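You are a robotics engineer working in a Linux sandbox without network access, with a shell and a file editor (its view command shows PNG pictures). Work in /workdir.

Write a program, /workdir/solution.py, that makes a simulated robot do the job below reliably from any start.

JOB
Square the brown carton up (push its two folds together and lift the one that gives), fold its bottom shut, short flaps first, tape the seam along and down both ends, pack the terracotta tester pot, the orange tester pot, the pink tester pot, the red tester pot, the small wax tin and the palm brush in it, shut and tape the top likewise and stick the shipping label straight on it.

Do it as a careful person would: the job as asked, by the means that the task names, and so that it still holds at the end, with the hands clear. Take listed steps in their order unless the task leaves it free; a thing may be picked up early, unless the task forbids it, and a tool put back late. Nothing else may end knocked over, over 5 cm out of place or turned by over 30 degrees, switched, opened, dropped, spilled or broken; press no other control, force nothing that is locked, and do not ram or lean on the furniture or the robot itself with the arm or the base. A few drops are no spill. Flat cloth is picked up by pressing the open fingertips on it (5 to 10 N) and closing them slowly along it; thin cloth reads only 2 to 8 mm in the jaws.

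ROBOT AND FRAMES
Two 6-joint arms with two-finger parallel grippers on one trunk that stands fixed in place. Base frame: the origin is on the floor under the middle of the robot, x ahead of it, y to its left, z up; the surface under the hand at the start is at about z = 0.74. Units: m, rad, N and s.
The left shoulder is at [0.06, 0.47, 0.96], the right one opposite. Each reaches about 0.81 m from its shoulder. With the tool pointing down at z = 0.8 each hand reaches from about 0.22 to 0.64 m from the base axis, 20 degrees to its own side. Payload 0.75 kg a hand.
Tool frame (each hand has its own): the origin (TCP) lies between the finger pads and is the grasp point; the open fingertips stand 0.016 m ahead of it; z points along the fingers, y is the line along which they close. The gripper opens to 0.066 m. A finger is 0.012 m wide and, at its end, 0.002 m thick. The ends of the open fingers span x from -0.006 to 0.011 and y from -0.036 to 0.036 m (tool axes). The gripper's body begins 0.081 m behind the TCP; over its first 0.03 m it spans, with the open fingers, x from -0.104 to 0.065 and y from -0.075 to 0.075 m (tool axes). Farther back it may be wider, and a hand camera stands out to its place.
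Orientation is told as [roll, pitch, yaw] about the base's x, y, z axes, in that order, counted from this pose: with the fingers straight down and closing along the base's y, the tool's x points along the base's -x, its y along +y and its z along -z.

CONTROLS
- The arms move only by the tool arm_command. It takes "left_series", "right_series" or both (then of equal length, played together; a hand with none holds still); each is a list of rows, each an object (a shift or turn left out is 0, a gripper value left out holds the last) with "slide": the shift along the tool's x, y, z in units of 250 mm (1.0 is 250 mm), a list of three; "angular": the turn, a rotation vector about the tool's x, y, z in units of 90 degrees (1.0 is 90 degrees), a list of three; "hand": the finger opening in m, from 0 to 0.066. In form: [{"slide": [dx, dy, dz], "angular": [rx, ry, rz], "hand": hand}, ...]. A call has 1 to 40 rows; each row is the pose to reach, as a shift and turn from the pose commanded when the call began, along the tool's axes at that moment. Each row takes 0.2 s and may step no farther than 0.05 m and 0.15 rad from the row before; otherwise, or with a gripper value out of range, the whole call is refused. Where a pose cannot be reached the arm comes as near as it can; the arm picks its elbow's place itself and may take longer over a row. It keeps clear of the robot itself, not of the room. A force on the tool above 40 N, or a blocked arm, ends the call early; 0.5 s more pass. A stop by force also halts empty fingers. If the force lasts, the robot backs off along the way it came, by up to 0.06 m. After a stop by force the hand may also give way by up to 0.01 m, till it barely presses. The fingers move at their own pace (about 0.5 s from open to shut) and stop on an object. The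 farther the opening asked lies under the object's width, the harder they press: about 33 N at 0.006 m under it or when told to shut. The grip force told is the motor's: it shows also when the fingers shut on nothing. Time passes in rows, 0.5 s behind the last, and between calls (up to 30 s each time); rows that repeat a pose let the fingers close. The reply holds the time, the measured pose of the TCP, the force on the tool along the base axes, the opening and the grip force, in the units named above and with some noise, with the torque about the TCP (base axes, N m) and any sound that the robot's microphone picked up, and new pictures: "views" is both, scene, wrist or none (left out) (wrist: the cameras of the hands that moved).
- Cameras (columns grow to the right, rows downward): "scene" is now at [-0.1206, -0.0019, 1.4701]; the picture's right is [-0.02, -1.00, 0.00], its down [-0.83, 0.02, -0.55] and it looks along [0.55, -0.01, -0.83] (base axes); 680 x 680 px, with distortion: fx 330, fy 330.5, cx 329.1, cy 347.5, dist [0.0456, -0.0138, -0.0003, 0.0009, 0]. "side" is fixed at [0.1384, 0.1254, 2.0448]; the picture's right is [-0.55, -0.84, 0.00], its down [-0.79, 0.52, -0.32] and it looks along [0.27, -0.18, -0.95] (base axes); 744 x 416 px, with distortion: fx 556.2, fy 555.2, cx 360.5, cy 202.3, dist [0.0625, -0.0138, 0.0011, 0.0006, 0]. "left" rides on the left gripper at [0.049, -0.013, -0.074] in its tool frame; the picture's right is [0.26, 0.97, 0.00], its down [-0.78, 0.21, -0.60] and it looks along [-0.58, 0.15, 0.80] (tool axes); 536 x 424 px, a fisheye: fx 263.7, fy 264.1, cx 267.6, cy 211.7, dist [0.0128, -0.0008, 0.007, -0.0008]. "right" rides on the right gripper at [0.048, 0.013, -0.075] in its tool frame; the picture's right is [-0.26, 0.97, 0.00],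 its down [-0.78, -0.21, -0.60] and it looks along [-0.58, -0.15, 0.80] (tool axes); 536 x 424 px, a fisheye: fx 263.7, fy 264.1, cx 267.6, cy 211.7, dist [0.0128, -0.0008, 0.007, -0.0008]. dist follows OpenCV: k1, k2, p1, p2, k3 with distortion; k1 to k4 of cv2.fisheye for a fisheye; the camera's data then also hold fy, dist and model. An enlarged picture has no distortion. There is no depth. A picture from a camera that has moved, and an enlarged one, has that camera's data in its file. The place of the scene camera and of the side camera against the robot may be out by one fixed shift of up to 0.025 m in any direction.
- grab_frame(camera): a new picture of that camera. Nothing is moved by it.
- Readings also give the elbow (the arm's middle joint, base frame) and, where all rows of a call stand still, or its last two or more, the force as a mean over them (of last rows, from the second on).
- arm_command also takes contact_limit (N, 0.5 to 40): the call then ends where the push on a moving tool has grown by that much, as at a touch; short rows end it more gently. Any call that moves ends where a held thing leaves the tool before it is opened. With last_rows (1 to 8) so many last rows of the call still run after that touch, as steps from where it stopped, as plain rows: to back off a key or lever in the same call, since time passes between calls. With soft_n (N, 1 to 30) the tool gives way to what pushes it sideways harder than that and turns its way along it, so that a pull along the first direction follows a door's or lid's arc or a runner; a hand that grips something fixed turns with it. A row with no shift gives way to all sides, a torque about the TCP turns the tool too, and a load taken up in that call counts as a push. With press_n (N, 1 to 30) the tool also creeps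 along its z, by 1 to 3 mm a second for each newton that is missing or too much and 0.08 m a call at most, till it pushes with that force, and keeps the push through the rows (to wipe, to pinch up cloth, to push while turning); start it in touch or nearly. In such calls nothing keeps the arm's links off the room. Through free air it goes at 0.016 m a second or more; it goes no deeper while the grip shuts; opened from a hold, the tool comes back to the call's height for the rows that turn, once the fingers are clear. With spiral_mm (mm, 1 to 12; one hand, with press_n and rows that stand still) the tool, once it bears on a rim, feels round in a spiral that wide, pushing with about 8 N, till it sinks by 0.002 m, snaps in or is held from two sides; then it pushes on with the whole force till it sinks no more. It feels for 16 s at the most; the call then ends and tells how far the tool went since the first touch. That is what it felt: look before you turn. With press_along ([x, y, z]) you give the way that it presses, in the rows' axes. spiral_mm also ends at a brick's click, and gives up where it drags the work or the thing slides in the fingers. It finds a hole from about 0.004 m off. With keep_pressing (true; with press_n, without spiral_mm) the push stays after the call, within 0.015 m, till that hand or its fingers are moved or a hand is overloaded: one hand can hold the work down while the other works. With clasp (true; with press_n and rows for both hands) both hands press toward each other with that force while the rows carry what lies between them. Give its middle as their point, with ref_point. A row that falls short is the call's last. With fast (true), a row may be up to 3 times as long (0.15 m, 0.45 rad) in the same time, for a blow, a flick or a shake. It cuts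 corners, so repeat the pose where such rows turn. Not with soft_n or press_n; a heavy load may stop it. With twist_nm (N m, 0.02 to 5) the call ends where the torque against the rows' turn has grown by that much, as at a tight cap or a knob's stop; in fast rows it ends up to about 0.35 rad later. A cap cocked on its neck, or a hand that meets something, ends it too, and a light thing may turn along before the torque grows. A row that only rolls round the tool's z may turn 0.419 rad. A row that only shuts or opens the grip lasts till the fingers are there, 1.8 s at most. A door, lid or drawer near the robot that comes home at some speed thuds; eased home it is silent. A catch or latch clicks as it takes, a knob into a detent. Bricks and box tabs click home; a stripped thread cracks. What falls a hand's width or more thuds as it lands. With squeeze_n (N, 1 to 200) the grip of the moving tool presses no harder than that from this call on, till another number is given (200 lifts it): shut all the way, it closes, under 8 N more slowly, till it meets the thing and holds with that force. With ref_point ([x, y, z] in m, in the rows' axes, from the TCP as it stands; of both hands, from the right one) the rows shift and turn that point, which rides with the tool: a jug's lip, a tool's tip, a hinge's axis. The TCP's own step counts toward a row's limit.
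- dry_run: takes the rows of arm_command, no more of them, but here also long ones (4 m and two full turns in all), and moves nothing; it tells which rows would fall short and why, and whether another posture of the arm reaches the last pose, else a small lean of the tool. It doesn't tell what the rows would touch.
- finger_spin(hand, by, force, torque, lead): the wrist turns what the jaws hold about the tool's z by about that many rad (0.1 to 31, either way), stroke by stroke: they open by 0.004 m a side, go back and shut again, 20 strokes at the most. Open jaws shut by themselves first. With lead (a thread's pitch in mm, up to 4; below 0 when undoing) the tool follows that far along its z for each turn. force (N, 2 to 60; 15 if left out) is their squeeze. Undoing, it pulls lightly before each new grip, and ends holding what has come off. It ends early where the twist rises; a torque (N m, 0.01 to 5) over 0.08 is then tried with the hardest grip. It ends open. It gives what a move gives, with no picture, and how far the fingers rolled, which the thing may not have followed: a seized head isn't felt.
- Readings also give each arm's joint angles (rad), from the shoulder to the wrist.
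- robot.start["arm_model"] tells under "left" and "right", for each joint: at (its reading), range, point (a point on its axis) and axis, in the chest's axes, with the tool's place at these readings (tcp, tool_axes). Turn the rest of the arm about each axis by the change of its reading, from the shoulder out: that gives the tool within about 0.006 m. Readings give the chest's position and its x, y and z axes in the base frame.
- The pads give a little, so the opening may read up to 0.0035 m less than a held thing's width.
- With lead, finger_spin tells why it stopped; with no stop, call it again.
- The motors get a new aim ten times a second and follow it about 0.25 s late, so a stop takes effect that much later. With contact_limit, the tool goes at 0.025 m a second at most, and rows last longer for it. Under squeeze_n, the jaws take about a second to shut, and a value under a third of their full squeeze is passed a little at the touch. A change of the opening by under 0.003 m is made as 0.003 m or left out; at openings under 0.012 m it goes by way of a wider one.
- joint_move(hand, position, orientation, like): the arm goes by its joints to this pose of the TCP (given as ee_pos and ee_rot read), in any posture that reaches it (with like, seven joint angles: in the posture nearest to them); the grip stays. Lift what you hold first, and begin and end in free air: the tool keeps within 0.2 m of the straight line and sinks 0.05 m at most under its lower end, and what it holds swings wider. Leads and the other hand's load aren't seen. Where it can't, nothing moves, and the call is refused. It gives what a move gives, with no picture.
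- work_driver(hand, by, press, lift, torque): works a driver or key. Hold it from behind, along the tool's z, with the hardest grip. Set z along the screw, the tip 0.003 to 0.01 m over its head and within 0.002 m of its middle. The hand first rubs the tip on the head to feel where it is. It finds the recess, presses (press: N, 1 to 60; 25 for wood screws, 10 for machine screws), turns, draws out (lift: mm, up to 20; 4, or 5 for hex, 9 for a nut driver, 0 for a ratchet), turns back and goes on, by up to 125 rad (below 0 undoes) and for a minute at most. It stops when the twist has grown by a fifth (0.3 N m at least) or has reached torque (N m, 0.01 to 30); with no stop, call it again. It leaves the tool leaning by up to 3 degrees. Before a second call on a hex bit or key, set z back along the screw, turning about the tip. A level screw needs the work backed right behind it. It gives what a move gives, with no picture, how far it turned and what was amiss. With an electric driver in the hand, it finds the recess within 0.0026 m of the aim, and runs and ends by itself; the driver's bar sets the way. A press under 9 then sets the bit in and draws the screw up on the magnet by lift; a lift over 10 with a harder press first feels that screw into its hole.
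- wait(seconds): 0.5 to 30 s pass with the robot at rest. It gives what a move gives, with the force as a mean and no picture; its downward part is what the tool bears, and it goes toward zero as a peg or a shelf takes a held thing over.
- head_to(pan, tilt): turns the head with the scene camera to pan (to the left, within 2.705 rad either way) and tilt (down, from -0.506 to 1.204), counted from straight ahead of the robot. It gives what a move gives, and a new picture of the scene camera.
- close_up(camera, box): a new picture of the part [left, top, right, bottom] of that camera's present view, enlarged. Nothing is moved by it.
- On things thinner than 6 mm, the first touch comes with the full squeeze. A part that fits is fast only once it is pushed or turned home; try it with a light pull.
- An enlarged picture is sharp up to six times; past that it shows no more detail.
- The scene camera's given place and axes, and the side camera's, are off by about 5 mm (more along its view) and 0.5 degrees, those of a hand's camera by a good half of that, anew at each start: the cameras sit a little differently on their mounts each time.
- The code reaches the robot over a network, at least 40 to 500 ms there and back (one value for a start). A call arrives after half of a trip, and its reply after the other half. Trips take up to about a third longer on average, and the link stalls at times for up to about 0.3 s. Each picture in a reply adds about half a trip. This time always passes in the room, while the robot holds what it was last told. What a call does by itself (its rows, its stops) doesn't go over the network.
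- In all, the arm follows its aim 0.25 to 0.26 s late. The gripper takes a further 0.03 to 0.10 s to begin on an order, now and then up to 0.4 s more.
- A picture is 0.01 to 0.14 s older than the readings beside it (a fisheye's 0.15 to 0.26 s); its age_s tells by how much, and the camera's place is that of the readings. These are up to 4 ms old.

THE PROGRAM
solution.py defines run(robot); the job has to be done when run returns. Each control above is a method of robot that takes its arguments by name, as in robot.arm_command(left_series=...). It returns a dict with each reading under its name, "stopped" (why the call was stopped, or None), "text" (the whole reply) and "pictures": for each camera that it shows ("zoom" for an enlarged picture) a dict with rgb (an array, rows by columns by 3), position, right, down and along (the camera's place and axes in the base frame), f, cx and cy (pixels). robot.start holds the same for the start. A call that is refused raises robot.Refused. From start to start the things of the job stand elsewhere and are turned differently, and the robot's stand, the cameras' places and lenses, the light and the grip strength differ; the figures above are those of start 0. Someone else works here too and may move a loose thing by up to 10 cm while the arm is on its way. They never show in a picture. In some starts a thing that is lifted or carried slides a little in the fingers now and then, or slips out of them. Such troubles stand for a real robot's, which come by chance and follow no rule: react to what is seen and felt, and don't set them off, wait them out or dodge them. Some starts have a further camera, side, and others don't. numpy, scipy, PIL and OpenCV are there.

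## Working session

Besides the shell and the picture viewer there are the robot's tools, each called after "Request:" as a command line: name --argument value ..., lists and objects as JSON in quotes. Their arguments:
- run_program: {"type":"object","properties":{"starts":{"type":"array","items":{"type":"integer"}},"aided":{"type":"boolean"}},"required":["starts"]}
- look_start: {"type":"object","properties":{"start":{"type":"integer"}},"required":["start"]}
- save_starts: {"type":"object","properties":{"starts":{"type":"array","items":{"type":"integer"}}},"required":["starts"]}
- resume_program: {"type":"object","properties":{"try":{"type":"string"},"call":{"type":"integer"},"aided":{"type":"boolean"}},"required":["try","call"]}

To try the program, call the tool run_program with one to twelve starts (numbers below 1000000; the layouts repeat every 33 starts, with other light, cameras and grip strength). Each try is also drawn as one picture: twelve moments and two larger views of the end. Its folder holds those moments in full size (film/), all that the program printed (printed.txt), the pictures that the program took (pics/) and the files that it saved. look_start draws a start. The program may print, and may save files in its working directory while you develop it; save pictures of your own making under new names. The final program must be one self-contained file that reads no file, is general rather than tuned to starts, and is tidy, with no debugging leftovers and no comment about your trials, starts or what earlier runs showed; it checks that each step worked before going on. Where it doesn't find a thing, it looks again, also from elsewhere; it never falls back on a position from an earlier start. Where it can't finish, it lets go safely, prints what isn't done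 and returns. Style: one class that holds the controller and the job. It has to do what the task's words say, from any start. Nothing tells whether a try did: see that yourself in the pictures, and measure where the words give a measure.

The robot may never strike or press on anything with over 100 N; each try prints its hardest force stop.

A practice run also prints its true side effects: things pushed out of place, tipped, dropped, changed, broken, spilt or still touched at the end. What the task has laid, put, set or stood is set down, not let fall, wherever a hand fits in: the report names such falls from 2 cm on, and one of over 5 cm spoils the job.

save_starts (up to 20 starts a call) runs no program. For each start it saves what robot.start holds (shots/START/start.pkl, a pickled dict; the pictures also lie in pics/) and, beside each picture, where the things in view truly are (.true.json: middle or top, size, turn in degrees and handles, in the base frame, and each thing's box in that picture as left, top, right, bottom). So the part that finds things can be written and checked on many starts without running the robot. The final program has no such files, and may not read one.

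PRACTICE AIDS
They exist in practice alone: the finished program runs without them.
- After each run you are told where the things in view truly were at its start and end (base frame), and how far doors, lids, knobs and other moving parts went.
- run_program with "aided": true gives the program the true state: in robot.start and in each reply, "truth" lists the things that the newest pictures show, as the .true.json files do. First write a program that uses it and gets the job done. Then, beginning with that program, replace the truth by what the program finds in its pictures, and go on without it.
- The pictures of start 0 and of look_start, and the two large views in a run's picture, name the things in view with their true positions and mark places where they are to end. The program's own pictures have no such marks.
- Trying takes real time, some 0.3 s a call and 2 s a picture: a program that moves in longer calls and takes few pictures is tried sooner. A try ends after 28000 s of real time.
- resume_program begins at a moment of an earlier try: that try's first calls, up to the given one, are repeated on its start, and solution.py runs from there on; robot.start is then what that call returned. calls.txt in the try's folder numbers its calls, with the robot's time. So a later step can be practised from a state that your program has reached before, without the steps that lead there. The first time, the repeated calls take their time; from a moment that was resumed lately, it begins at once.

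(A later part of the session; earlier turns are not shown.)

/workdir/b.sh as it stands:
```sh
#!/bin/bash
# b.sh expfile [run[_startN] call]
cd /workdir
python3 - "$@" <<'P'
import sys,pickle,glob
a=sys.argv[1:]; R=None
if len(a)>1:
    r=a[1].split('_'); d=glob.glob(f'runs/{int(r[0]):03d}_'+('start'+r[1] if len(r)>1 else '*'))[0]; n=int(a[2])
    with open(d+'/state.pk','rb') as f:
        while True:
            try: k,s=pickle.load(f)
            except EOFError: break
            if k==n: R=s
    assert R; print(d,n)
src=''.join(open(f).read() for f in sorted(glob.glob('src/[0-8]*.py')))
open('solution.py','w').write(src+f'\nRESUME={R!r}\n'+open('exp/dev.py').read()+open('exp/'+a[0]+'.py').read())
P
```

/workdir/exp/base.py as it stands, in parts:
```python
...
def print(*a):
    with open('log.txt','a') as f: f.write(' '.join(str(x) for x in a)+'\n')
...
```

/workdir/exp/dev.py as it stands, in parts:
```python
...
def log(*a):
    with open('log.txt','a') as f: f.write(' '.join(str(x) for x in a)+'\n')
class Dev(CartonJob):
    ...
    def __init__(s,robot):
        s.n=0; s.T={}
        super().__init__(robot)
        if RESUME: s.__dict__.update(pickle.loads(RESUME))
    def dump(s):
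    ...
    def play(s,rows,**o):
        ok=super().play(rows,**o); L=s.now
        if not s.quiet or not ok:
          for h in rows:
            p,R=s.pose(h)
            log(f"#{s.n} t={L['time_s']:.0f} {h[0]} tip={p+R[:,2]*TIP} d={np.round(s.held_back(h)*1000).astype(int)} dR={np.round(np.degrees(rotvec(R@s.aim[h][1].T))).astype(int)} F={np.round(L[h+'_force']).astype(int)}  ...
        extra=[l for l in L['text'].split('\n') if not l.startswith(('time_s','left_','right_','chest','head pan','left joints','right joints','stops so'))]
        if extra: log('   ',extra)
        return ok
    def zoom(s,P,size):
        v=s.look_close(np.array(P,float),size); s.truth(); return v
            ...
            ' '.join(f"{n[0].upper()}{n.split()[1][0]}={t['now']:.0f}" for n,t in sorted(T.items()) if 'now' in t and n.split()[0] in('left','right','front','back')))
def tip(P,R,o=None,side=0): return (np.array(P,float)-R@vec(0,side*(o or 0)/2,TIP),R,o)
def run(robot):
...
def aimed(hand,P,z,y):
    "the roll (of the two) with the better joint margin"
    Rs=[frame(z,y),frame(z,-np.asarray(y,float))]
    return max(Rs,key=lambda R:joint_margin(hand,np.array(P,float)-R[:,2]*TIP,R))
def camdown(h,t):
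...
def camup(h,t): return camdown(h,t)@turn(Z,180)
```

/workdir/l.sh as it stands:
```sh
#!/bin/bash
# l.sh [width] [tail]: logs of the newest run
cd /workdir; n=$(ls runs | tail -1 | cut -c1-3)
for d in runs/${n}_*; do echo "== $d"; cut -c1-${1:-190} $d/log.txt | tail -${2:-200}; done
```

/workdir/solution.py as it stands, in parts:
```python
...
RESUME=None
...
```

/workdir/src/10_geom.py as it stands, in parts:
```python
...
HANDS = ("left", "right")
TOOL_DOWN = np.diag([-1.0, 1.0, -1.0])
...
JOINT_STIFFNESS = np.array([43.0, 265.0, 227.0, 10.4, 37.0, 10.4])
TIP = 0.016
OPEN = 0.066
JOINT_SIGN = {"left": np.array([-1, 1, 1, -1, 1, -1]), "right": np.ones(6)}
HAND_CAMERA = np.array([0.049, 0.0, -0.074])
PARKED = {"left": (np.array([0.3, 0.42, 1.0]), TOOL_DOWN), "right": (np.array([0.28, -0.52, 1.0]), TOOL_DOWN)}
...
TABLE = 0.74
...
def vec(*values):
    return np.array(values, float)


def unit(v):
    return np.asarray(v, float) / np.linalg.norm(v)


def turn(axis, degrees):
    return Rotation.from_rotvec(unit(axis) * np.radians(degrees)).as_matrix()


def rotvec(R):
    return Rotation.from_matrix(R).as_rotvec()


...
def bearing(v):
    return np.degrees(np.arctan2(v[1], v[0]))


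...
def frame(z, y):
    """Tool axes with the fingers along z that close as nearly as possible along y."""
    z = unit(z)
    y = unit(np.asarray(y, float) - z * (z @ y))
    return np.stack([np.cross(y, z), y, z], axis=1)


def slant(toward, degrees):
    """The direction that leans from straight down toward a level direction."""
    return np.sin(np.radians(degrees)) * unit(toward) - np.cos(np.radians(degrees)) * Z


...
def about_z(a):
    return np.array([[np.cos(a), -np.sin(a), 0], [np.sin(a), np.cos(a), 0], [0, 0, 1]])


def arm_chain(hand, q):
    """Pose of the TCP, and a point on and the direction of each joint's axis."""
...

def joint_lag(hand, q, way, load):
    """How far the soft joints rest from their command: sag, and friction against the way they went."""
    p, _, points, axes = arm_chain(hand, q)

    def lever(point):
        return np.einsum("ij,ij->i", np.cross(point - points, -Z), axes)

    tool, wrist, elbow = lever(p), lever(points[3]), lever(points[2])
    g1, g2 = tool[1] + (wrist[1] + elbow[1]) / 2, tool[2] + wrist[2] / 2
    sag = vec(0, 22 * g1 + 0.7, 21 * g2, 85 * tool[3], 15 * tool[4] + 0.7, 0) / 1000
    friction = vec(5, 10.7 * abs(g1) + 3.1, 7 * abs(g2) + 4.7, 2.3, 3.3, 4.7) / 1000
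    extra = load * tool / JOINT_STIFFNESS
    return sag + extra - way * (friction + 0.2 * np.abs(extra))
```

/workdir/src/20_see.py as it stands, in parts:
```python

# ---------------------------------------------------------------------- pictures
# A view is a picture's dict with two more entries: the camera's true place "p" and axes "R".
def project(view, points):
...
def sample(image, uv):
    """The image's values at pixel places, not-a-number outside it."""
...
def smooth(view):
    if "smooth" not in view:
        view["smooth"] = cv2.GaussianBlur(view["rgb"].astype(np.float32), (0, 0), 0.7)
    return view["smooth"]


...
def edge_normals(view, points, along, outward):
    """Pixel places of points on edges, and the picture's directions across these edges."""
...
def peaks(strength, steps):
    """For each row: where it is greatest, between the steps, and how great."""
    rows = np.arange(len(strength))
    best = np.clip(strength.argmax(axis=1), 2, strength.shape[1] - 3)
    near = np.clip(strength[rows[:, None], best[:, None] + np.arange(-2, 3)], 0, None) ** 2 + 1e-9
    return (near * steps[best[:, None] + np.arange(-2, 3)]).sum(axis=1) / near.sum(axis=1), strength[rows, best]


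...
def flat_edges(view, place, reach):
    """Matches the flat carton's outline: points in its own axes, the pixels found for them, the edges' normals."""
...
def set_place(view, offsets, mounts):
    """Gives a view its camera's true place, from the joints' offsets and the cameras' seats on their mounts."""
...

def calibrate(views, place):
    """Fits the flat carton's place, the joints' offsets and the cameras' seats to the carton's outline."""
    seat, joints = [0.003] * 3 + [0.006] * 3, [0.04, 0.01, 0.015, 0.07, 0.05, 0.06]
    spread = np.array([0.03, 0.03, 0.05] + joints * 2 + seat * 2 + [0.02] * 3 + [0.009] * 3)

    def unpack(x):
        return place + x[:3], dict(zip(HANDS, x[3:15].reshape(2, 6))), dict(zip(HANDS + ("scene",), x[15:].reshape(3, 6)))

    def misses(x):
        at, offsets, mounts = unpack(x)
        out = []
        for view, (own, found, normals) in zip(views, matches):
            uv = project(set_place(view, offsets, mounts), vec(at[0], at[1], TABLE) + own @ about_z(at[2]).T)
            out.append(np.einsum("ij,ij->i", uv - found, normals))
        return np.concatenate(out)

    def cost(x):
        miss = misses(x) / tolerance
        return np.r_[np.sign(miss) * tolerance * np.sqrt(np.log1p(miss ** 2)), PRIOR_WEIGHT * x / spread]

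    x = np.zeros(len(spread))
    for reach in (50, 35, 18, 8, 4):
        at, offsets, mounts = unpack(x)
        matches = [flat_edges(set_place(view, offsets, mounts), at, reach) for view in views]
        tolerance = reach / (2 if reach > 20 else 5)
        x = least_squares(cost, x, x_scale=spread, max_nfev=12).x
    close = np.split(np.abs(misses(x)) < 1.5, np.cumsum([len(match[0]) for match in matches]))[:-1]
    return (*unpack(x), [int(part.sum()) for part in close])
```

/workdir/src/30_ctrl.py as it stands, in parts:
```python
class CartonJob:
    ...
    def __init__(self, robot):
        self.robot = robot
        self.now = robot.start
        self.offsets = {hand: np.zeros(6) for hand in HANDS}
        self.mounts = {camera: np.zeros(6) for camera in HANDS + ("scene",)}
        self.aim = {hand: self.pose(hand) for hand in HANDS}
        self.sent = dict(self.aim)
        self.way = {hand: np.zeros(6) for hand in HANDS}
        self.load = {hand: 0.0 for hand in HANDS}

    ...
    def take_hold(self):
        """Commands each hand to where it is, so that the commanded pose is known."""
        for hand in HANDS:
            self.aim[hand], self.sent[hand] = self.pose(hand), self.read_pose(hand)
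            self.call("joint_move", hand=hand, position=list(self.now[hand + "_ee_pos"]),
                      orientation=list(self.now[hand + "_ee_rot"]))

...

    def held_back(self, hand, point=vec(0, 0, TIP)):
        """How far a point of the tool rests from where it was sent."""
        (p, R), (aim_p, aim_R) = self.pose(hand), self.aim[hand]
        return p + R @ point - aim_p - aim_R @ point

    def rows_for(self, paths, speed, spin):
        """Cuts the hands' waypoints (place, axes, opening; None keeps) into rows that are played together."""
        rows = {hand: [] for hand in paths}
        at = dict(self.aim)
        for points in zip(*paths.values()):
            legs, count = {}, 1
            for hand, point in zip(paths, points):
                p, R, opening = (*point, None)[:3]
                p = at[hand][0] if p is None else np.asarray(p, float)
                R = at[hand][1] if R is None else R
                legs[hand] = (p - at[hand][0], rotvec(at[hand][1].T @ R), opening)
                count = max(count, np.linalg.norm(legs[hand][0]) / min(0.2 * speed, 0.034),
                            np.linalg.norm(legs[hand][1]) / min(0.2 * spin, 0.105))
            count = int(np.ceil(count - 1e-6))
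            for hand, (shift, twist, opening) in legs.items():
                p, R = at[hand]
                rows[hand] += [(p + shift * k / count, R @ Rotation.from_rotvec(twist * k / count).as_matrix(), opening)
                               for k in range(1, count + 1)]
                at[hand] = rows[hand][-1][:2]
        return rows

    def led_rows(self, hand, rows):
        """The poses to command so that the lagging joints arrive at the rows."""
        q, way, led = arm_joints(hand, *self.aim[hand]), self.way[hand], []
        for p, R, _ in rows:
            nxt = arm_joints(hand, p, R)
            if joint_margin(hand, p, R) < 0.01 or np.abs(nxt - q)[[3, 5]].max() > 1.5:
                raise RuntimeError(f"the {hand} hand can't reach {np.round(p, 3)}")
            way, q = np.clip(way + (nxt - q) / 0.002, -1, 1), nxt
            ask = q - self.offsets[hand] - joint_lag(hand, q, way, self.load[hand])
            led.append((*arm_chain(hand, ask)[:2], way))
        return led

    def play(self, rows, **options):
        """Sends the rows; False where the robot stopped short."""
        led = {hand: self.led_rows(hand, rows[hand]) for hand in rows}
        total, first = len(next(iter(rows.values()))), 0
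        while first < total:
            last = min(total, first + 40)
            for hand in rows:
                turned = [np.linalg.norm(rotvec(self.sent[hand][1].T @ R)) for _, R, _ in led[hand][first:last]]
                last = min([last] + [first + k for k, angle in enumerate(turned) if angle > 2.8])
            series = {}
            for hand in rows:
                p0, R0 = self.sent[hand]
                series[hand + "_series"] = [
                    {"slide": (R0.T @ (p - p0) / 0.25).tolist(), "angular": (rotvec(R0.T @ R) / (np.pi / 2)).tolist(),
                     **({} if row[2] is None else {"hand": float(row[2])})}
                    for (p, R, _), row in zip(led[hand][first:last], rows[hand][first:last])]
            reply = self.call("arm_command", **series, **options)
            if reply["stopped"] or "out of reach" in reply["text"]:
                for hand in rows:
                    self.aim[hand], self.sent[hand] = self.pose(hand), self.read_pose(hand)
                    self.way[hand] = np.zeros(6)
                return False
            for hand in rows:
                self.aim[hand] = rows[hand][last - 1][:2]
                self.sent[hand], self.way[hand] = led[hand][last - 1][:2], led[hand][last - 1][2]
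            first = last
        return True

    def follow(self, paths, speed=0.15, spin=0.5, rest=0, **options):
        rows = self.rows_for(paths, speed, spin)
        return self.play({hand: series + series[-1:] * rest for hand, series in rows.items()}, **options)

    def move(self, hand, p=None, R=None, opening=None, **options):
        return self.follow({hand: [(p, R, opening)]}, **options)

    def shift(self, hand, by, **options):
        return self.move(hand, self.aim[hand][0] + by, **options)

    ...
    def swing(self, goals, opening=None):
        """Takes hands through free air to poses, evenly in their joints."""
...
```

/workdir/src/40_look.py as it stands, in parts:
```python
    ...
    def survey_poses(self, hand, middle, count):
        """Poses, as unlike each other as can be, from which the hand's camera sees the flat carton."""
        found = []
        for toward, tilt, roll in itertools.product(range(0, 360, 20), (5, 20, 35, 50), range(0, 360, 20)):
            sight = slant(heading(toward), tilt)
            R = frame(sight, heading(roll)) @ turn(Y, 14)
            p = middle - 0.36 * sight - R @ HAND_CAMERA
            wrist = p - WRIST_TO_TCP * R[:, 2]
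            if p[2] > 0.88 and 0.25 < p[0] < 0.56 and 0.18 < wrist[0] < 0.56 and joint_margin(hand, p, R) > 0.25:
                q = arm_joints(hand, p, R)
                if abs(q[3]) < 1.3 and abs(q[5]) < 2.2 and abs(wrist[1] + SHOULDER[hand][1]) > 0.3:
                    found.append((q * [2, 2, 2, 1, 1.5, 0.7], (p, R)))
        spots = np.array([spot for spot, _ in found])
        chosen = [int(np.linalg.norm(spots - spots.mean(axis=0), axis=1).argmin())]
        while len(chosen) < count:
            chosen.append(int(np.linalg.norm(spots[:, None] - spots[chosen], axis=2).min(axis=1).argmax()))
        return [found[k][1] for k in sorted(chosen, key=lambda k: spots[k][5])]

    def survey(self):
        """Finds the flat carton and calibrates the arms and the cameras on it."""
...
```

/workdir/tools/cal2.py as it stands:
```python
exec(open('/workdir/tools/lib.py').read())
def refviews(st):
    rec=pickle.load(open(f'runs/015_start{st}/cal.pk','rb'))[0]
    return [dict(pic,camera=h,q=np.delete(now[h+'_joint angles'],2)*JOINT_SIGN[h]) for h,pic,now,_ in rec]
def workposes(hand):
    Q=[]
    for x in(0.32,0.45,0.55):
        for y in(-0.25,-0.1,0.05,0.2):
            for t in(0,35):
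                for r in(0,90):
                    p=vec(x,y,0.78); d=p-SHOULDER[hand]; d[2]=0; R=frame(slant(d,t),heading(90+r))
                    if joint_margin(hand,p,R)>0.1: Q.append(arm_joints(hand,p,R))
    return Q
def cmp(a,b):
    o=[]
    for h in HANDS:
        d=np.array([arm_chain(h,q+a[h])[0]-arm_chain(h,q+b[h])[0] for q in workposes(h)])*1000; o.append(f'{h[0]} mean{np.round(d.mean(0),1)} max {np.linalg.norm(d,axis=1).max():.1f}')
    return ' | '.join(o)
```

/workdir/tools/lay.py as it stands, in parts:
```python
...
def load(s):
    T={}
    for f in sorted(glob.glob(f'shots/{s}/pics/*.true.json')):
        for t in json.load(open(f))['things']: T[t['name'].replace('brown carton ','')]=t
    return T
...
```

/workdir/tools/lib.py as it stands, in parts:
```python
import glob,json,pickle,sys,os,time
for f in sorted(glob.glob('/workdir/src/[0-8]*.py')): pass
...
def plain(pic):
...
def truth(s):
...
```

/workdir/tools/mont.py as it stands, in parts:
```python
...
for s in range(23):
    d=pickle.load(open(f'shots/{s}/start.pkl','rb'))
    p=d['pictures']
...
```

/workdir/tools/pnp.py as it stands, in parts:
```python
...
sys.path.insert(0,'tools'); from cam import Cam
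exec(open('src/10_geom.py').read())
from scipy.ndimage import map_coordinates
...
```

View /workdir/tmp/m.png

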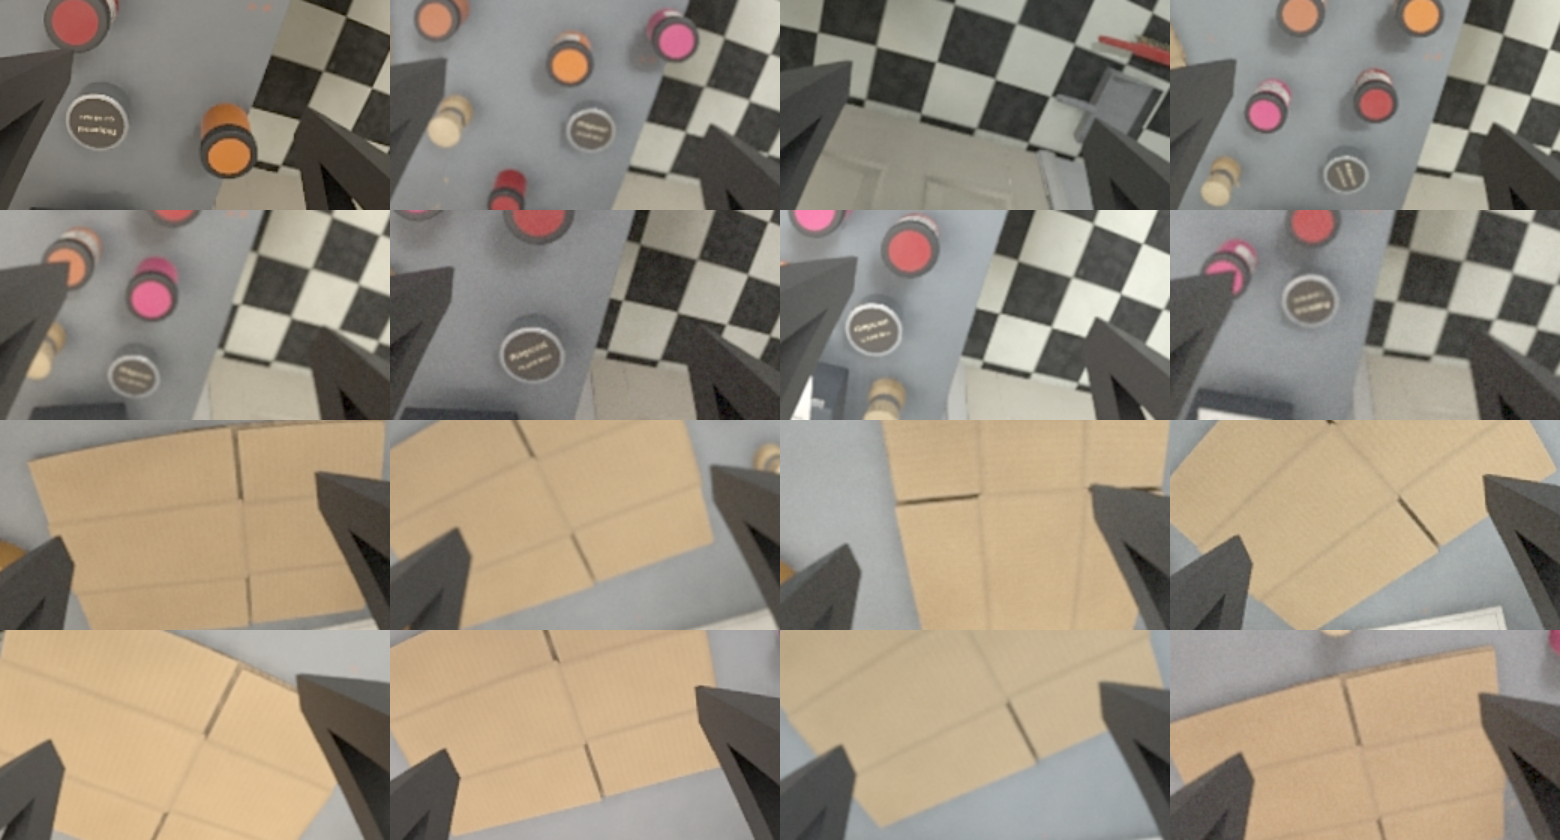

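```bash
cd /workdir && cat > tools/tipfit.py <<'E'
exec(open('/workdir/tools/lib.py').read())
V=[]; M={h:[] for h in HANDS}
for s in range(23):
    st=pickle.load(open(f'shots/{s}/start.pkl','rb'))
    for h in HANDS:
        v=plain(st['pictures'][h]); p=vec(*st[h+'_ee_pos']); R=Rotation.from_euler('xyz',st[h+'_ee_rot']).as_matrix()@TOOL_DOWN
        M[h].append(np.r_[R.T@(v['p']-p),rotvec(R.T@v['R'])]); v['h']=h; V.append(v)
M={h:np.mean(M[h],0) for h in HANDS}; np.set_printoptions(precision=4); print(M)
def pts(g):
    P=[];T=[];O=[]
    for s in(-1,1):
        A,B,C,D=vec(g[0],s*0.043,-0.009),vec(g[1],s*g[4],0.016),vec(g[2],s*0.033,0.016),vec(g[3],s*0.033,-0.009); B2=vec(g[1],s*0.033,0.016); mid=(A+B+C+D)/4
        for a,b,n in((A,B,10),(B2,C,5),(C,D,10)):
            for t in np.linspace(0.15,0.85,n): P.append(a+t*(b-a)); T.append(unit(b-a)); O.append(unit(P[-1]-mid))
    return np.array(P),np.array(T),np.array(O)
def setv(v,m):
    R=Rotation.from_rotvec(M[v['h']][3:]).as_matrix(); v['p']=M[v['h']][:3]+R@m[:3]; v['R']=R@Rotation.from_rotvec(m[3:]).as_matrix()
g=vec(0.014,0.006,-0.004,-0.012,0.035); m=np.zeros((len(V),6)); sp=np.array([0.002]*3+[0.005]*3)
for reach in(16,10,5,3,3):
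    P,T,O=pts(g); obs=[]
    for v,mm in zip(V,m):
        setv(v,mm); uv,n=edge_normals(v,P,T,O); steps=np.arange(-reach-2,reach+2.01,0.5)
        L=sample(smooth(v),uv[:,None]+steps[None,:,None]*n[:,None]).sum(-1); rise=(L[:,4:]-L[:,:-4]); rise[L[:,:-4]>170]=0
        a,st=peaks(rise,steps[2:-2]); obs.append((st>50,uv+a[:,None]*n,n))
    for it in range(3):
      for i,v in enumerate(V):
        ok,f,n=obs[i]
        def r(x): setv(v,x); return np.r_[((project(v,P)-f)*n).sum(1)[ok],x/sp*1.0]
        m[i]=least_squares(r,m[i],loss='soft_l1',f_scale=reach/5,x_scale=sp).x
      m-=m.mean(0)
      def r(g):
        P=pts(g)[0]; o=[]
        for v,mm,(ok,f,n) in zip(V,m,obs): setv(v,mm); o.append(((project(v,P)-f)*n).sum(1)[ok])
        return np.concatenate(o)
      s=least_squares(r,g,loss='soft_l1',f_scale=reach/5,x_scale=0.001); g=s.x; P=pts(g)[0]
    print(reach,g,np.median(abs(s.fun)),np.percentile(abs(s.fun),90),len(s.fun),m.std(0))
E
python3 tools/tipfit.py
```

```text
{'left': array([ 0.0483, -0.0128, -0.0744, -0.5441, -0.4185,  1.2643]), 'right': array([ 0.0482,  0.0128, -0.0734, -0.4482, -0.5823,  1.7594])}
16 [ 0.0153  0.0093  0.0004 -0.0039  0.0342] 1.6953119762831346 3.63502037151911 2080 [0.0014 0.0012 0.003  0.0032 0.004  0.006 ]
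10 [ 0.0151  0.0104 -0.0002 -0.0048  0.0304] 1.6964172988517427 3.02616847339508 2081 [0.0013 0.0015 0.003  0.0023 0.0016 0.0088]
5 [ 0.015   0.0117  0.0005 -0.0053  0.0263] 1.6164655229816323 2.662438609927835 2031 [0.0012 0.0013 0.0032 0.0017 0.0008 0.0099]
3 [ 0.0151  0.0121  0.0013 -0.0056  0.0249] 1.562690988064977 2.866791264914224 1799 [0.0013 0.0013 0.0032 0.0011 0.0006 0.0094]
3 [ 0.0151  0.0125  0.0013 -0.0056  0.0235] 1.5703055542447935 2.79819933747034 1762 [0.0013 0.0013 0.0032 0.0019 0.0007 0.0094]
```

```bash
cd /workdir && python3 - <<'E'
s=open('tools/tipfit.py').read()
s=s.replace("def pts(g):\n    P=[];T=[];O=[]\n    for s in(-1,1):","def pts(G):\n    P=[];T=[];O=[]\n    for s,g in zip((-1,1),G.reshape(2,-1)):")
s=s.replace("vec(g[1],s*g[4],0.016),vec(g[2],s*0.033,0.016)","vec(g[1],s*0.035,0.016),vec(g[2],s*g[5],0.016)").replace("B2=vec(g[1],s*0.033,0.016)","B2=vec(g[1],s*g[4],0.016)")
s=s.replace("g=vec(0.014,0.006,-0.004,-0.012,0.035);","V=[v for v in V if v['h']==sys.argv[1]]; g=np.tile(vec(0.015,0.009,-0.001,-0.006,0.033,0.033),2);")
open('tools/tipfit.py','w').write(s)
E
python3 tools/tipfit.py right | tail -2; python3 tools/tipfit.py left | tail -2
```

```text
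3 [ 0.0149  0.0091 -0.0003 -0.0051  0.0335  0.0335  0.0149  0.0088 -0.0001 -0.0051  0.0321  0.032 ] 0.136458227033299 0.3597011146051859 1120 [0.0013 0.0012 0.003  0.0011 0.0012 0.0027]
3 [ 0.0149  0.0091 -0.0003 -0.0051  0.0335  0.0335  0.0149  0.0088 -0.0001 -0.0051  0.0321  0.032 ] 0.13815342610391398 0.34286998426380877 1121 [0.0013 0.0012 0.003  0.0011 0.001  0.0027]
3 [ 0.0159  0.0098  0.0001 -0.0003  0.0339  0.0338  0.0143  0.0089  0.003  -0.0067  0.0323  0.0295] 0.2194735403391159 1.3314895505378241 899 [0.0011 0.0022 0.003  0.0019 0.001  0.0098]
3 [ 0.0159  0.0099  0.0001 -0.0002  0.0339  0.0338  0.0144  0.0089  0.0022 -0.0068  0.0321  0.03  ] 0.21285460500316633 1.222258270641091 896 [0.0012 0.0022 0.003  0.0018 0.001  0.009 ]
```

```bash
cd /workdir && python3 - <<'E'
s=open('src/20_see.py').read()
a=s.index('def calibrate(')
s=s[:a]+'''def finger_edges(view, offsets, reach):
    """Matches the ends of the open fingers in their hand's picture: tool points, pixels found, normals."""
    own, along, outward = [], [], []
    for side in (-1, 1):
        corners = FINGER_END * [1, side, 1]
        for a, b, count in ((corners[0], corners[1], 8), (corners[2], corners[3], 4), (corners[3], corners[4], 8)):
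            own += [a + t * (b - a) for t in np.linspace(0.15, 0.85, count)]
            along += [unit(b - a)] * count
            outward += [unit((a + b) / 2 - corners.mean(axis=0))] * count
    p, R = arm_chain(view["camera"], view["q"] + offsets[view["camera"]])[:2]
    uv, normals = edge_normals(view, p + np.array(own) @ R.T, np.array(along) @ R.T, np.array(outward) @ R.T)
    steps = np.arange(-reach - 2, reach + 2.01, 0.5)
    light = sample(smooth(view), uv[:, None] + steps[None, :, None] * normals[:, None]).sum(axis=-1)
    across, strength = peaks(np.nan_to_num(light[:, 4:] - light[:, :-4]) * (light[:, :-4] < 200), steps[2:-2])
    good = strength > 70
    return np.array(own)[good], (uv + across[:, None] * normals)[good], normals[good]


def calibrate(views, place):
    """Fits the flat carton's place, the joints' offsets and the cameras' seats to the carton and the fingers."""
    seat, joints = [0.002, 0.002, 0.003] + [0.005] * 3, [0.04, 0.01, 0.012, 0.07, 0.05, 0.06]
    spread = np.array([0.03, 0.03, 0.05] + joints * 2 + seat * 2 + [0.02] * 3 + [0.009] * 3)
    on_hands = [view for view in views if view["camera"] in HANDS]

    def unpack(x):
        at, offsets = place + x[:3], dict(zip(HANDS, x[3:15].reshape(2, 6)))
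        mounts = dict(zip(HANDS + ("scene",), x[15:].reshape(3, 6)))
        for view in views:
            set_place(view, offsets, mounts)
        return at, offsets, mounts

    def misses(x):
        at, offsets, _ = unpack(x)
        frames = [(vec(at[0], at[1], TABLE), about_z(at[2]))] * len(views)
        frames += [arm_chain(view["camera"], view["q"] + offsets[view["camera"]])[:2] for view in on_hands]
        return [np.einsum("ij,ij->i", project(view, p + own @ R.T) - found, normals)
                for view, (p, R), (own, found, normals) in zip(views + on_hands, frames, matches)]

    def cost(x):
        miss = np.concatenate(misses(x)) / tolerance
        return np.r_[np.sign(miss) * tolerance * np.sqrt(np.log1p(miss ** 2)), 3 * x / spread]

    x = np.zeros(len(spread))
    for reach in (50, 35, 18, 8, 4):
        at, offsets, _ = unpack(x)
        matches = [flat_edges(view, at, reach) for view in views]
        matches += [finger_edges(view, offsets, min(reach, 14)) for view in on_hands]
        tolerance = reach / (2 if reach > 20 else 4)
        x = least_squares(cost, x, x_scale=spread, max_nfev=12).x
    return (*unpack(x), [int(np.sum(np.abs(miss) < 1.5)) for miss in misses(x)[:len(views)]])
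'''
open('src/20_see.py','w').write(s)
s=open('src/10_geom.py').read()
s=s.replace('''HAND_CAMERA =''','''FINGER_END = np.array([[0.0149, 0.043, -0.009], [0.009, 0.035, 0.016], [0.009, 0.0328, 0.016],
                       [-0.0002, 0.0328, 0.016], [-0.0051, 0.033, -0.009]])
HAND_CAMERA =''')
open('src/10_geom.py','w').write(s)
s=open('src/40_look.py').read()
s=s.replace("@ turn(Y, 14)","@ turn(Y, 22)")
open('src/40_look.py','w').write(s)
E
python3 - <<'E'
exec(open('/workdir/tools/cal2.py').read())
V6=pickle.load(open('runs/016_start22/cal.pk','rb')); V=refviews(22)+V6
import __main__
fe=finger_edges
finger_edges=lambda v,o,r: fe(v,o,r) if any(v is w for w in V6) else tuple(x[:0] for x in fe(v,o,r))
at,off,mo,cnt=calibrate(V,vec(0.48,-0.085,-np.pi/2)); print(at,off,mo); finger_edges=fe
V11=pickle.load(open('runs/016_start11/cal.pk','rb'))
a,o,m,c=calibrate(V6,vec(0.46,-0.08,-1.6)); print(a,cmp(o,off),m,c)
a,o,m,c=calibrate(V11,vec(0.43,-0.23,-1.6)); print('     ',a,o,m,c)
E
```

```text
[ 0.48  -0.086 -1.579] {'left': array([ 0.   ,  0.006, -0.002, -0.017, -0.021,  0.037]), 'right': array([-0.048,  0.004, -0.008,  0.11 ,  0.029, -0.047])} {'left': array([ 0.   ,  0.001,  0.005, -0.001,  0.005,  0.001]), 'right': array([ 0.001,  0.   , -0.001, -0.01 ,  0.007,  0.005]), 'scene': array([-0.004, -0.016,  0.005,  0.002,  0.004, -0.001])}
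[ 0.481 -0.087 -1.577] l mean[-0.2 -0.1  0. ] max 0.4 | r mean[ 1.  -0.9  0.2] max 1.6 {'left': array([ 0.   ,  0.001,  0.004, -0.001,  0.005,  0.001]), 'right': array([ 0.001, -0.001, -0.   , -0.011,  0.008,  0.003]), 'scene': array([-0.003, -0.016,  0.006,  0.002,  0.003, -0.002])} [123, 168, 80, 123, 81, 134, 130, 129, 62, 81, 155, 169, 169]
      [ 0.427 -0.236 -1.571] {'left': array([-0.014,  0.01 , -0.012,  0.021,  0.004, -0.012]), 'right': array([-0.003,  0.005, -0.002,  0.002,  0.019,  0.046])} {'left': array([-0.   , -0.001, -0.002, -0.001, -0.   ,  0.002]), 'right': array([ 0.002, -0.003,  0.002, -0.002,  0.009,  0.006]), 'scene': array([-0.008,  0.005, -0.02 ,  0.003,  0.005, -0.001])} [122, 163, 110, 161, 97, 147, 114, 98, 147, 149, 178, 115, 147]
```

```bash
cd /workdir
sed -i 's/^TIP = 0.016/TIP = np.array([0.0045, 0.0, 0.016])/' src/10_geom.py && sed -i 's/point=vec(0, 0, TIP)/point=TIP/' src/30_ctrl.py && python3 - <<'E'
s=open('/workdir/exp/dev.py').read()
s=s.replace("tip={p+R[:,2]*TIP}","tip={p+R@TIP}").replace("R@vec(0,side*(o or 0)/2,TIP)","R@(TIP+Y*side*(o or 0)/2)").replace("R[:,2]*TIP,R)","R@TIP,R)")
s=s.replace("extra=[l for l in L['text'].split('\\n') if not l.startswith((","extra=[l[:110] for l in L['text'].split('\\n') if not l.startswith((")
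open('/workdir/exp/dev.py','w').write(s)
E
cat > exp/e14.py <<'E'
def script(b):
    b.take_hold(); b.quiet=True; b.survey(); b.quiet=False
    e=about_z(b.flat[2])[:,0]; n=np.cross(e,Z); L=vec(*b.flat[:2],0.74)-0.19*e
    log(b.n,L,e); b.L,b.e,b.nn=L,e,n
    RL=camup(-45,30); pin=L+0.19*e+0.118*n
    def RR(t): return frame(slant(-e,t),Z)
    o=0.04
    def tipR(d,z,t): return tip(L+d*e+z*Z+0.01*n,RR(t),o,-1)
    b.swing({'left':tip(pin+0.1*Z,RL)[:2],'right':tipR(0.39,0.1,25)[:2]},0.0)
    b.follow({'left':[tip(pin+0.025*Z,RL,0.0)],'right':[tipR(0.39,0.02,25)]})
    b.follow({'left':[tip(pin-0.006*Z,RL,0.0)],'right':[tipR(0.39,0.001,25)]},speed=0.05)
    C=L+0.19*e+0.05*Z
    b.zoom(C,0.55)
    b.follow({'right':[tipR(0.368,0.001,25)]},speed=0.05)
    b.zoom(C,0.55)
    def arc(ph):
        a=np.radians(ph); return tipR(0.22+0.16*np.cos(a)-0.015,0.001+0.16*np.sin(a),25)
    for a0,a1 in((0,10),(10,20),(20,30)):
        b.follow({'right':[arc(p) for p in np.linspace(a0,a1,4)[1:]]},speed=0.06)
        b.zoom(C,0.55)
    b.shift('left',0.04*Z+0.03*n); b.zoom(C,0.55)
    b.follow({'right':[arc(p) for p in (20,10,2)]},speed=0.06); b.zoom(C,0.55)
E
./b.sh e14
```

```text
(no output)
```

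Request:
run_program --starts '[22]' --aided true

```text
start 22: the program ran to its end; ended at 134 s after 50 calls; force stops 0; side effects: none; picture: runs/017_start22/film.png
truly, at the start (base frame, m): brown carton middle [0.48, -0.005, 0.742], turned -90.0 degrees; terracotta tester pot middle [0.656, 0.117, 0.766], turned 44.0 degrees; brown carton inside top [0.435, -0.005, 0.823], turned -90.0 degrees; orange tester pot middle [0.316, 0.181, 0.766], turned 121.0 degrees; pink tester pot middle [0.449, 0.139, 0.766], turned -119.0 degrees; red tester pot middle [0.467, 0.268, 0.766], turned -69.0 degrees; small wax tin middle [0.548, 0.328, 0.754], turned -126.0 degrees; palm brush middle [0.35, 0.31, 0.771], turned 65.0 degrees; shipping label middle [0.64, 0.225, 0.815], turned -90.0 degrees; brown carton left bottom flap middle [0.393, 0.025, 0.748], turned to 0.0 degrees (shut 90.0, open 0.0); brown carton front bottom flap middle [0.389, -0.005, 0.742], turned to 0.0 degrees (shut 90.0, open 0.0); brown carton left wall middle [0.48, 0.025, 0.748], turned to 2.0 degrees (shut 90.0, open 0.0); brown carton back bottom flap middle [0.389, -0.165, 0.751], turned to 0.0 degrees (shut 90.0, open 0.0); brown carton back wall middle [0.48, -0.165, 0.751], turned to 178.0 degrees (shut 90.0, open 0.0); brown carton left top flap middle [0.567, 0.025, 0.748], turned to 0.0 degrees (shut 90.0, open 0.0); brown carton front top flap middle [0.571, -0.005, 0.742], turned to 0.0 degrees (shut 90.0, open 0.0)
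truly, at the end (base frame, m): brown carton middle [0.483, 0.028, 0.779], turned -76.0 degrees; terracotta tester pot middle [0.656, 0.117, 0.766], turned 44.0 degrees; brown carton inside top [0.443, 0.005, 0.859], turned -76.0 degrees; orange tester pot middle [0.316, 0.181, 0.766], turned 121.0 degrees; pink tester pot middle [0.449, 0.14, 0.766], turned -119.0 degrees; red tester pot middle [0.467, 0.268, 0.766], turned -69.0 degrees; small wax tin middle [0.548, 0.328, 0.754], turned -126.0 degrees; palm brush middle [0.35, 0.31, 0.771], turned 65.0 degrees; shipping label middle [0.64, 0.225, 0.815], turned -90.0 degrees; brown carton right bottom flap middle [0.443, -0.175, 0.751], turned to -0.4 degrees (shut 90.0, open 0.0); brown carton front bottom flap middle [0.395, 0.007, 0.78], turned to 1.0 degrees (shut 90.0, open 0.0); brown carton back bottom flap middle [0.432, -0.148, 0.763], turned to 0.4 degrees (shut 90.0, open 0.0); brown carton left bottom flap middle [0.392, 0.035, 0.791], turned to -0.9 degrees (shut 90.0, open 0.0); brown carton back wall middle [0.521, -0.127, 0.763], turned to 178.0 degrees (shut 90.0, open 0.0); red tape gun middle [0.514, -0.416, 0.769], turned 10.0 degrees; brown carton back top flap middle [0.61, -0.105, 0.762], turned to 0.5 degrees (shut 90.0, open 0.0)
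truly, parts that move: brown carton left bottom flap turns from 90 (shut) to 0 (open) degrees: 0 at the start, -1.2 to 0 on the way, -0.9 at the end; brown carton front bottom flap turns from 90 (shut) to 0 (open) degrees: 0 at the start, 0 to 1.6 on the way, 1 at the end; brown carton left wall turns from 90 (shut) to 0 (open) degrees: 2 at the start, 2 to 2 on the way, 2 at the end; brown carton back bottom flap turns from 90 (shut) to 0 (open) degrees: 0 at the start, 0 to 2.8 on the way, 0.4 at the end; brown carton back wall turns from 90 (shut) to 0 (open) degrees: 178 at the start, 178 to 178 on the way, 178 at the end; brown carton left top flap turns from 90 (shut) to 0 (open) degrees: 0 at the start, 0 to 0 on the way, 0 at the end; brown carton front top flap turns from 90 (shut) to 0 (open) degrees: 0 at the start, 0 to 0 on the way, 0 at the end; brown carton right bottom flap turns from 90 (shut) to 0 (open) degrees: -0 at the start, -2.3 to -0 on the way, -0.4 at the end
```

```bash
cd /workdir && ./l.sh; python3 tools/m.py last 36-99 -k zoom -c 4 -s 400
```

```text
== runs/017_start22
33 [0.48  0.103 0.74 ] [-0.009 -1.     0.   ]
#35 t=120 l tip=[ 0.361 -0.086  0.84 ] d=[1 0 0] dR=[0 0 0] F=[-4  9  0] o=0.0 g=24
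#35 t=120 r tip=[ 0.467 -0.268  0.848] d=[0 0 0] dR=[0 0 0] F=[-8 -3  1] o=0.0 g=24
#36 t=122 l tip=[ 0.36  -0.084  0.764] d=[-1  1 -1] dR=[0 0 0] F=[ 1 -1  2] o=0.0 g=24
#36 t=122 r tip=[ 0.468 -0.268  0.767] d=[ 1  1 -1] dR=[0 0 0] F=[ 2 -1  3] o=40.0 g=0
#37 t=124 l tip=[ 0.365 -0.094  0.753] d=[ 4 -9 19] dR=[-2 -1  0] F=[-4 12 15] o=0.0 g=24
#37 t=124 r tip=[ 0.467 -0.268  0.75 ] d=[0 1 1] dR=[0 0 0] F=[ 0 -1  3] o=40.0 g=0
  @38 red tape gun [0.514, -0.416, 0.769] y10.0 t0 | Bb=1 Bt=0 Bw=178 Fb=0 Lb=0 Lw=2 Rb=-0
#39 t=125 r tip=[ 0.473 -0.26   0.75 ] d=[  6 -14   0] dR=[ 0  0 -2] F=[ -8 -11   8] o=40.6 g=2
  @40 red tape gun [0.514, -0.416, 0.769] y10.0 t0 | Bb=1 Bt=0 Bw=178 Fb=0 Lb=0 Lw=2 Rb=-0
#41 t=127 r tip=[ 0.473 -0.258  0.772] d=[  6 -17  -5] dR=[-1  0 -1] F=[ 0 -7 -7] o=40.9 g=4
  @42 red tape gun [0.514, -0.416, 0.769] y10.0 t0 | Bb=3 Bt=0 Bw=178 Fb=2 Lb=-1 Lw=2 Rb=-2
#43 t=128 r tip=[ 0.474 -0.254  0.796] d=[  6 -20  -8] dR=[-1  0 -1] F=[ 1 -8 -9] o=42.4 g=8
  @44 brown carton [0.471, -0.003, 0.795] y-84.0 t24 | Bb=3 Bt=0 Bw=178 Fb=2 Lb=-1 Lw=2 Rb=-2
#45 t=130 r tip=[ 0.465 -0.22   0.828] d=[-2  2 -1] dR=[0 0 0] F=[-1 -1 -4] o=40.0 g=0
  @46 brown carton [0.483, 0.028, 0.779] y-76.0 t9 | Bb=0 Bt=0 Bw=178 Fb=1 Lb=-1 Lw=2 Rb=-0
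#47 t=132 l tip=[ 0.33  -0.084  0.774] d=[-1  1  0] dR=[0 0 0] F=[  4 -10  -4] o=0.0 g=24
  @48 brown carton [0.483, 0.028, 0.779] y-76.0 t9 | Bb=0 Bt=0 Bw=178 Fb=1 Lb=-1 Lw=2 Rb=-0
#49 t=134 r tip=[ 0.467 -0.244  0.755] d=[ 0 -1  0] dR=[0 0 0] F=[2 2 3] o=40.0 g=0
  @50 brown carton [0.483, 0.028, 0.779] y-76.0 t9 | red tape gun [0.514, -0.416, 0.769] y10.0 t0 | Bb=0 Bt=0 Bw=178 Fb=1 Lb=-1 Rb=-0
runs/017_start22 7
```

View /workdir/tmp/m.png

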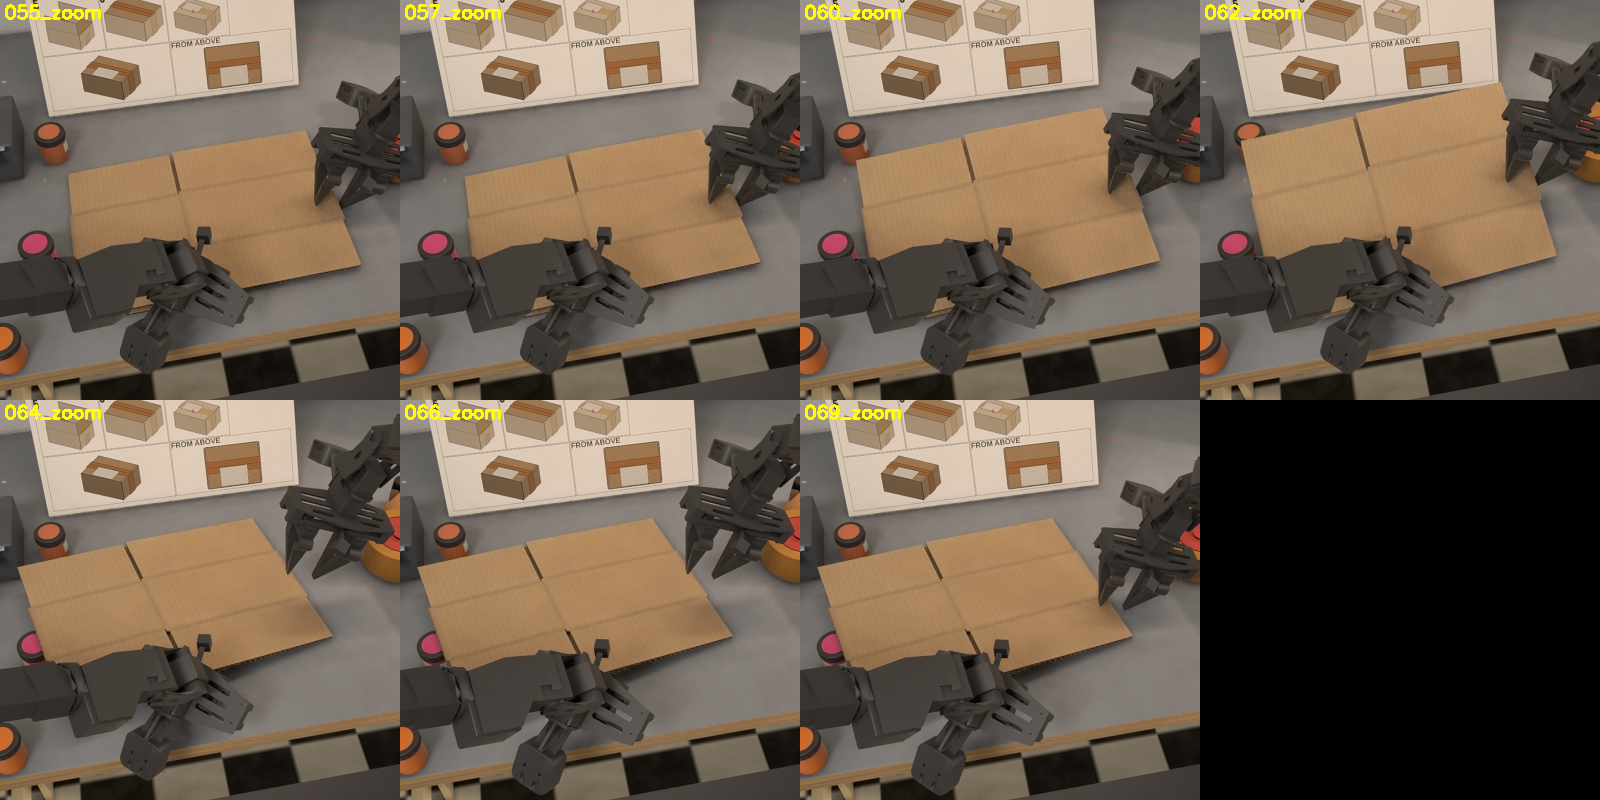

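```bash
cd /workdir && python3 - <<'E'
s=open('src/10_geom.py').read()
a=s.index('def joint_lag(')
s=s[:a]+'''def joint_lag(hand, q, way, force, torque):
    """How far the soft joints rest from their command: sag, a load on the tool, and friction against their way."""
    p, R, points, axes = arm_chain(hand, q)

    def lever(point, pull=-Z):
        return np.einsum("ij,ij->i", np.cross(point - points, pull), axes)

    tool, wrist, elbow = lever(p), lever(points[3]), lever(points[2])
    g1, g2 = tool[1] + (wrist[1] + elbow[1]) / 2, tool[2] + wrist[2] / 2
    sag = vec(0, 22 * g1 + 0.7, 21 * g2, 85 * tool[3], 15 * tool[4] + 0.7, 0) / 1000
    friction = vec(5, 10.7 * abs(g1) + 3.1, 7 * abs(g2) + 4.7, 2.3, 3.3, 4.7) / 1000
    extra = (lever(p + R @ TIP, force) + axes @ torque) / JOINT_STIFFNESS
    return sag + extra - way * friction
'''
open('src/10_geom.py','w').write(s)
s=open('src/30_ctrl.py').read()
s=s.replace("self.load = {hand: 0.0 for hand in HANDS}","self.push = {hand: np.zeros(3) for hand in HANDS}")
s=s.replace('''waypoints (place, axes, opening; None keeps) into rows that are played together."""
        rows = {hand: [] for hand in paths}
        at = dict(self.aim)''','''waypoints (place, axes, opening, push; None keeps) into rows that are played together."""
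        rows = {hand: [] for hand in paths}
        at = {hand: (*self.aim[hand], None, self.push[hand]) for hand in paths}''')
s=s.replace("p, R, opening = (*point, None)[:3]","p, R, opening, push = (*point, None, None)[:4]")
s=s.replace('''                legs[hand] = (p - at[hand][0], rotvec(at[hand][1].T @ R), opening)
''','''                push = at[hand][3] if push is None else push + np.zeros(3)
                legs[hand] = (p - at[hand][0], rotvec(at[hand][1].T @ R), opening, push - at[hand][3])
''')
s=s.replace('''/ min(0.2 * spin, 0.105))''','''/ min(0.2 * spin, 0.105), np.linalg.norm(legs[hand][3]) / 4)''')
s=s.replace('''            for hand, (shift, twist, opening) in legs.items():
                p, R = at[hand]
                rows[hand] += [(p + shift * k / count, R @ Rotation.from_rotvec(twist * k / count).as_matrix(), opening)
                               for k in range(1, count + 1)]
                at[hand] = rows[hand][-1][:2]''','''            for hand, (shift, twist, opening, more) in legs.items():
                p, R, _, push = at[hand]
                rows[hand] += [(p + t * shift, R @ Rotation.from_rotvec(t * twist).as_matrix(), opening, push + t * more)
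                               for t in np.linspace(0, 1, count + 1)[1:]]
                at[hand] = rows[hand][-1]''')
s=s.replace("for p, R, _ in rows:","for p, R, _, push in rows:").replace("joint_lag(hand, q, way, self.load[hand])","joint_lag(hand, q, way, -push, np.zeros(3))")
s=s.replace("self.way[hand] = np.zeros(6)\n                return False","self.way[hand], self.push[hand] = np.zeros(6), np.zeros(3)\n                return False")
s=s.replace("self.aim[hand] = rows[hand][last - 1][:2]\n","self.aim[hand], self.push[hand] = rows[hand][last - 1][:2], rows[hand][last - 1][3]\n")
s=s.replace("opening=None, **options):\n        return self.follow({hand: [(p, R, opening)]}","opening=None, push=None, **options):\n        return self.follow({hand: [(p, R, opening, push)]}")
open('src/30_ctrl.py','w').write(s)
s=open('exp/dev.py').read()
s=s.replace("def tip(P,R,o=None,side=0): return (np.array(P,float)-R@(TIP+Y*side*(o or 0)/2),R,o)","def tip(P,R,o=None,side=0,push=None): return (np.array(P,float)-R@(TIP+Y*side*(o or 0)/2),R,o,push)")
s=s.replace("if RESUME: s.__dict__.update(pickle.loads(RESUME))","if RESUME: s.__dict__.update(pickle.loads(RESUME)); s.quiet=False")
open('exp/dev.py','w').write(s)
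E
cat > exp/e15.py <<'E'
def script(b):
    e=about_z(b.flat[2])[:,0]; n=np.cross(e,Z); L=vec(*b.flat[:2],0.74)-0.19*e
    b.L,b.e,b.nn=L,e,n
    at=lambda d,w,z:L+d*e+w*n+z*Z
    RL=aimed('left',at(.13,.13,.01),slant(-n,35),Z); RP=camup(bearing(-e),20)
    b.swing({'left':tip(at(.13,.145,.08),RL)[:2],'right':tip(at(.2,0,.1),RP)[:2]},0.0)
    b.follow({'left':[tip(at(.13,.145,.0075),RL)],'right':[tip(at(.2,0,.013),RP)]},speed=0.08)
    b.move('right',*tip(at(.2,0,.011),RP,push=-12*Z))
    C=at(.15,.03,.05)
    b.follow({'left':[tip(at(.13,.128,.0075),RL),tip(at(.13,.127,.0075),RL,push=-5*n)]},speed=0.04)
    b.zoom(C,0.5)
    for a0,a1 in((0,25),(25,55)):
        b.follow({'left':[tip(at(.13,.047+.078*np.cos(a),.0075+.078*np.sin(a)),RL) for a in np.radians(np.linspace(a0,a1,5)[1:])]},speed=0.05)
        b.zoom(C,0.5)
    b.move('left',*tip(at(.13,.125,.04),RL,push=0)); b.zoom(C,0.5)
    b.follow({'left':[tip(at(.13,.118,.006),RL),tip(at(.13,.118,.003),RL,push=-12*Z)]},speed=0.05)
    b.follow({'right':[tip(at(.2,0,.012),RP,push=0),tip(at(.2,0,.08),RP)]})
    RR=frame(slant(-e,25),Z); o=0.04
    tipR=lambda d,z:tip(at(d,.02,z),RR,o,-1)
    b.swing({'right':tipR(0.39,0.08)[:2]},o)
    b.follow({'right':[tipR(0.39,0.001),tipR(0.372,0.001)]},speed=0.06)
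    def arc(ph):
        a=np.radians(ph); return tipR(0.22+0.16*np.cos(a)-0.012,0.001+0.16*np.sin(a))
    for a0,a1 in((0,10),(10,25)):
        b.follow({'right':[arc(p) for p in np.linspace(a0,a1,4)[1:]]},speed=0.06)
        b.zoom(C,0.5)
    b.follow({'right':[arc(p) for p in (20,10,2)]},speed=0.06); b.zoom(C,0.5)
E
./b.sh e15 17 33
```

```text
runs/017_start22 33
```

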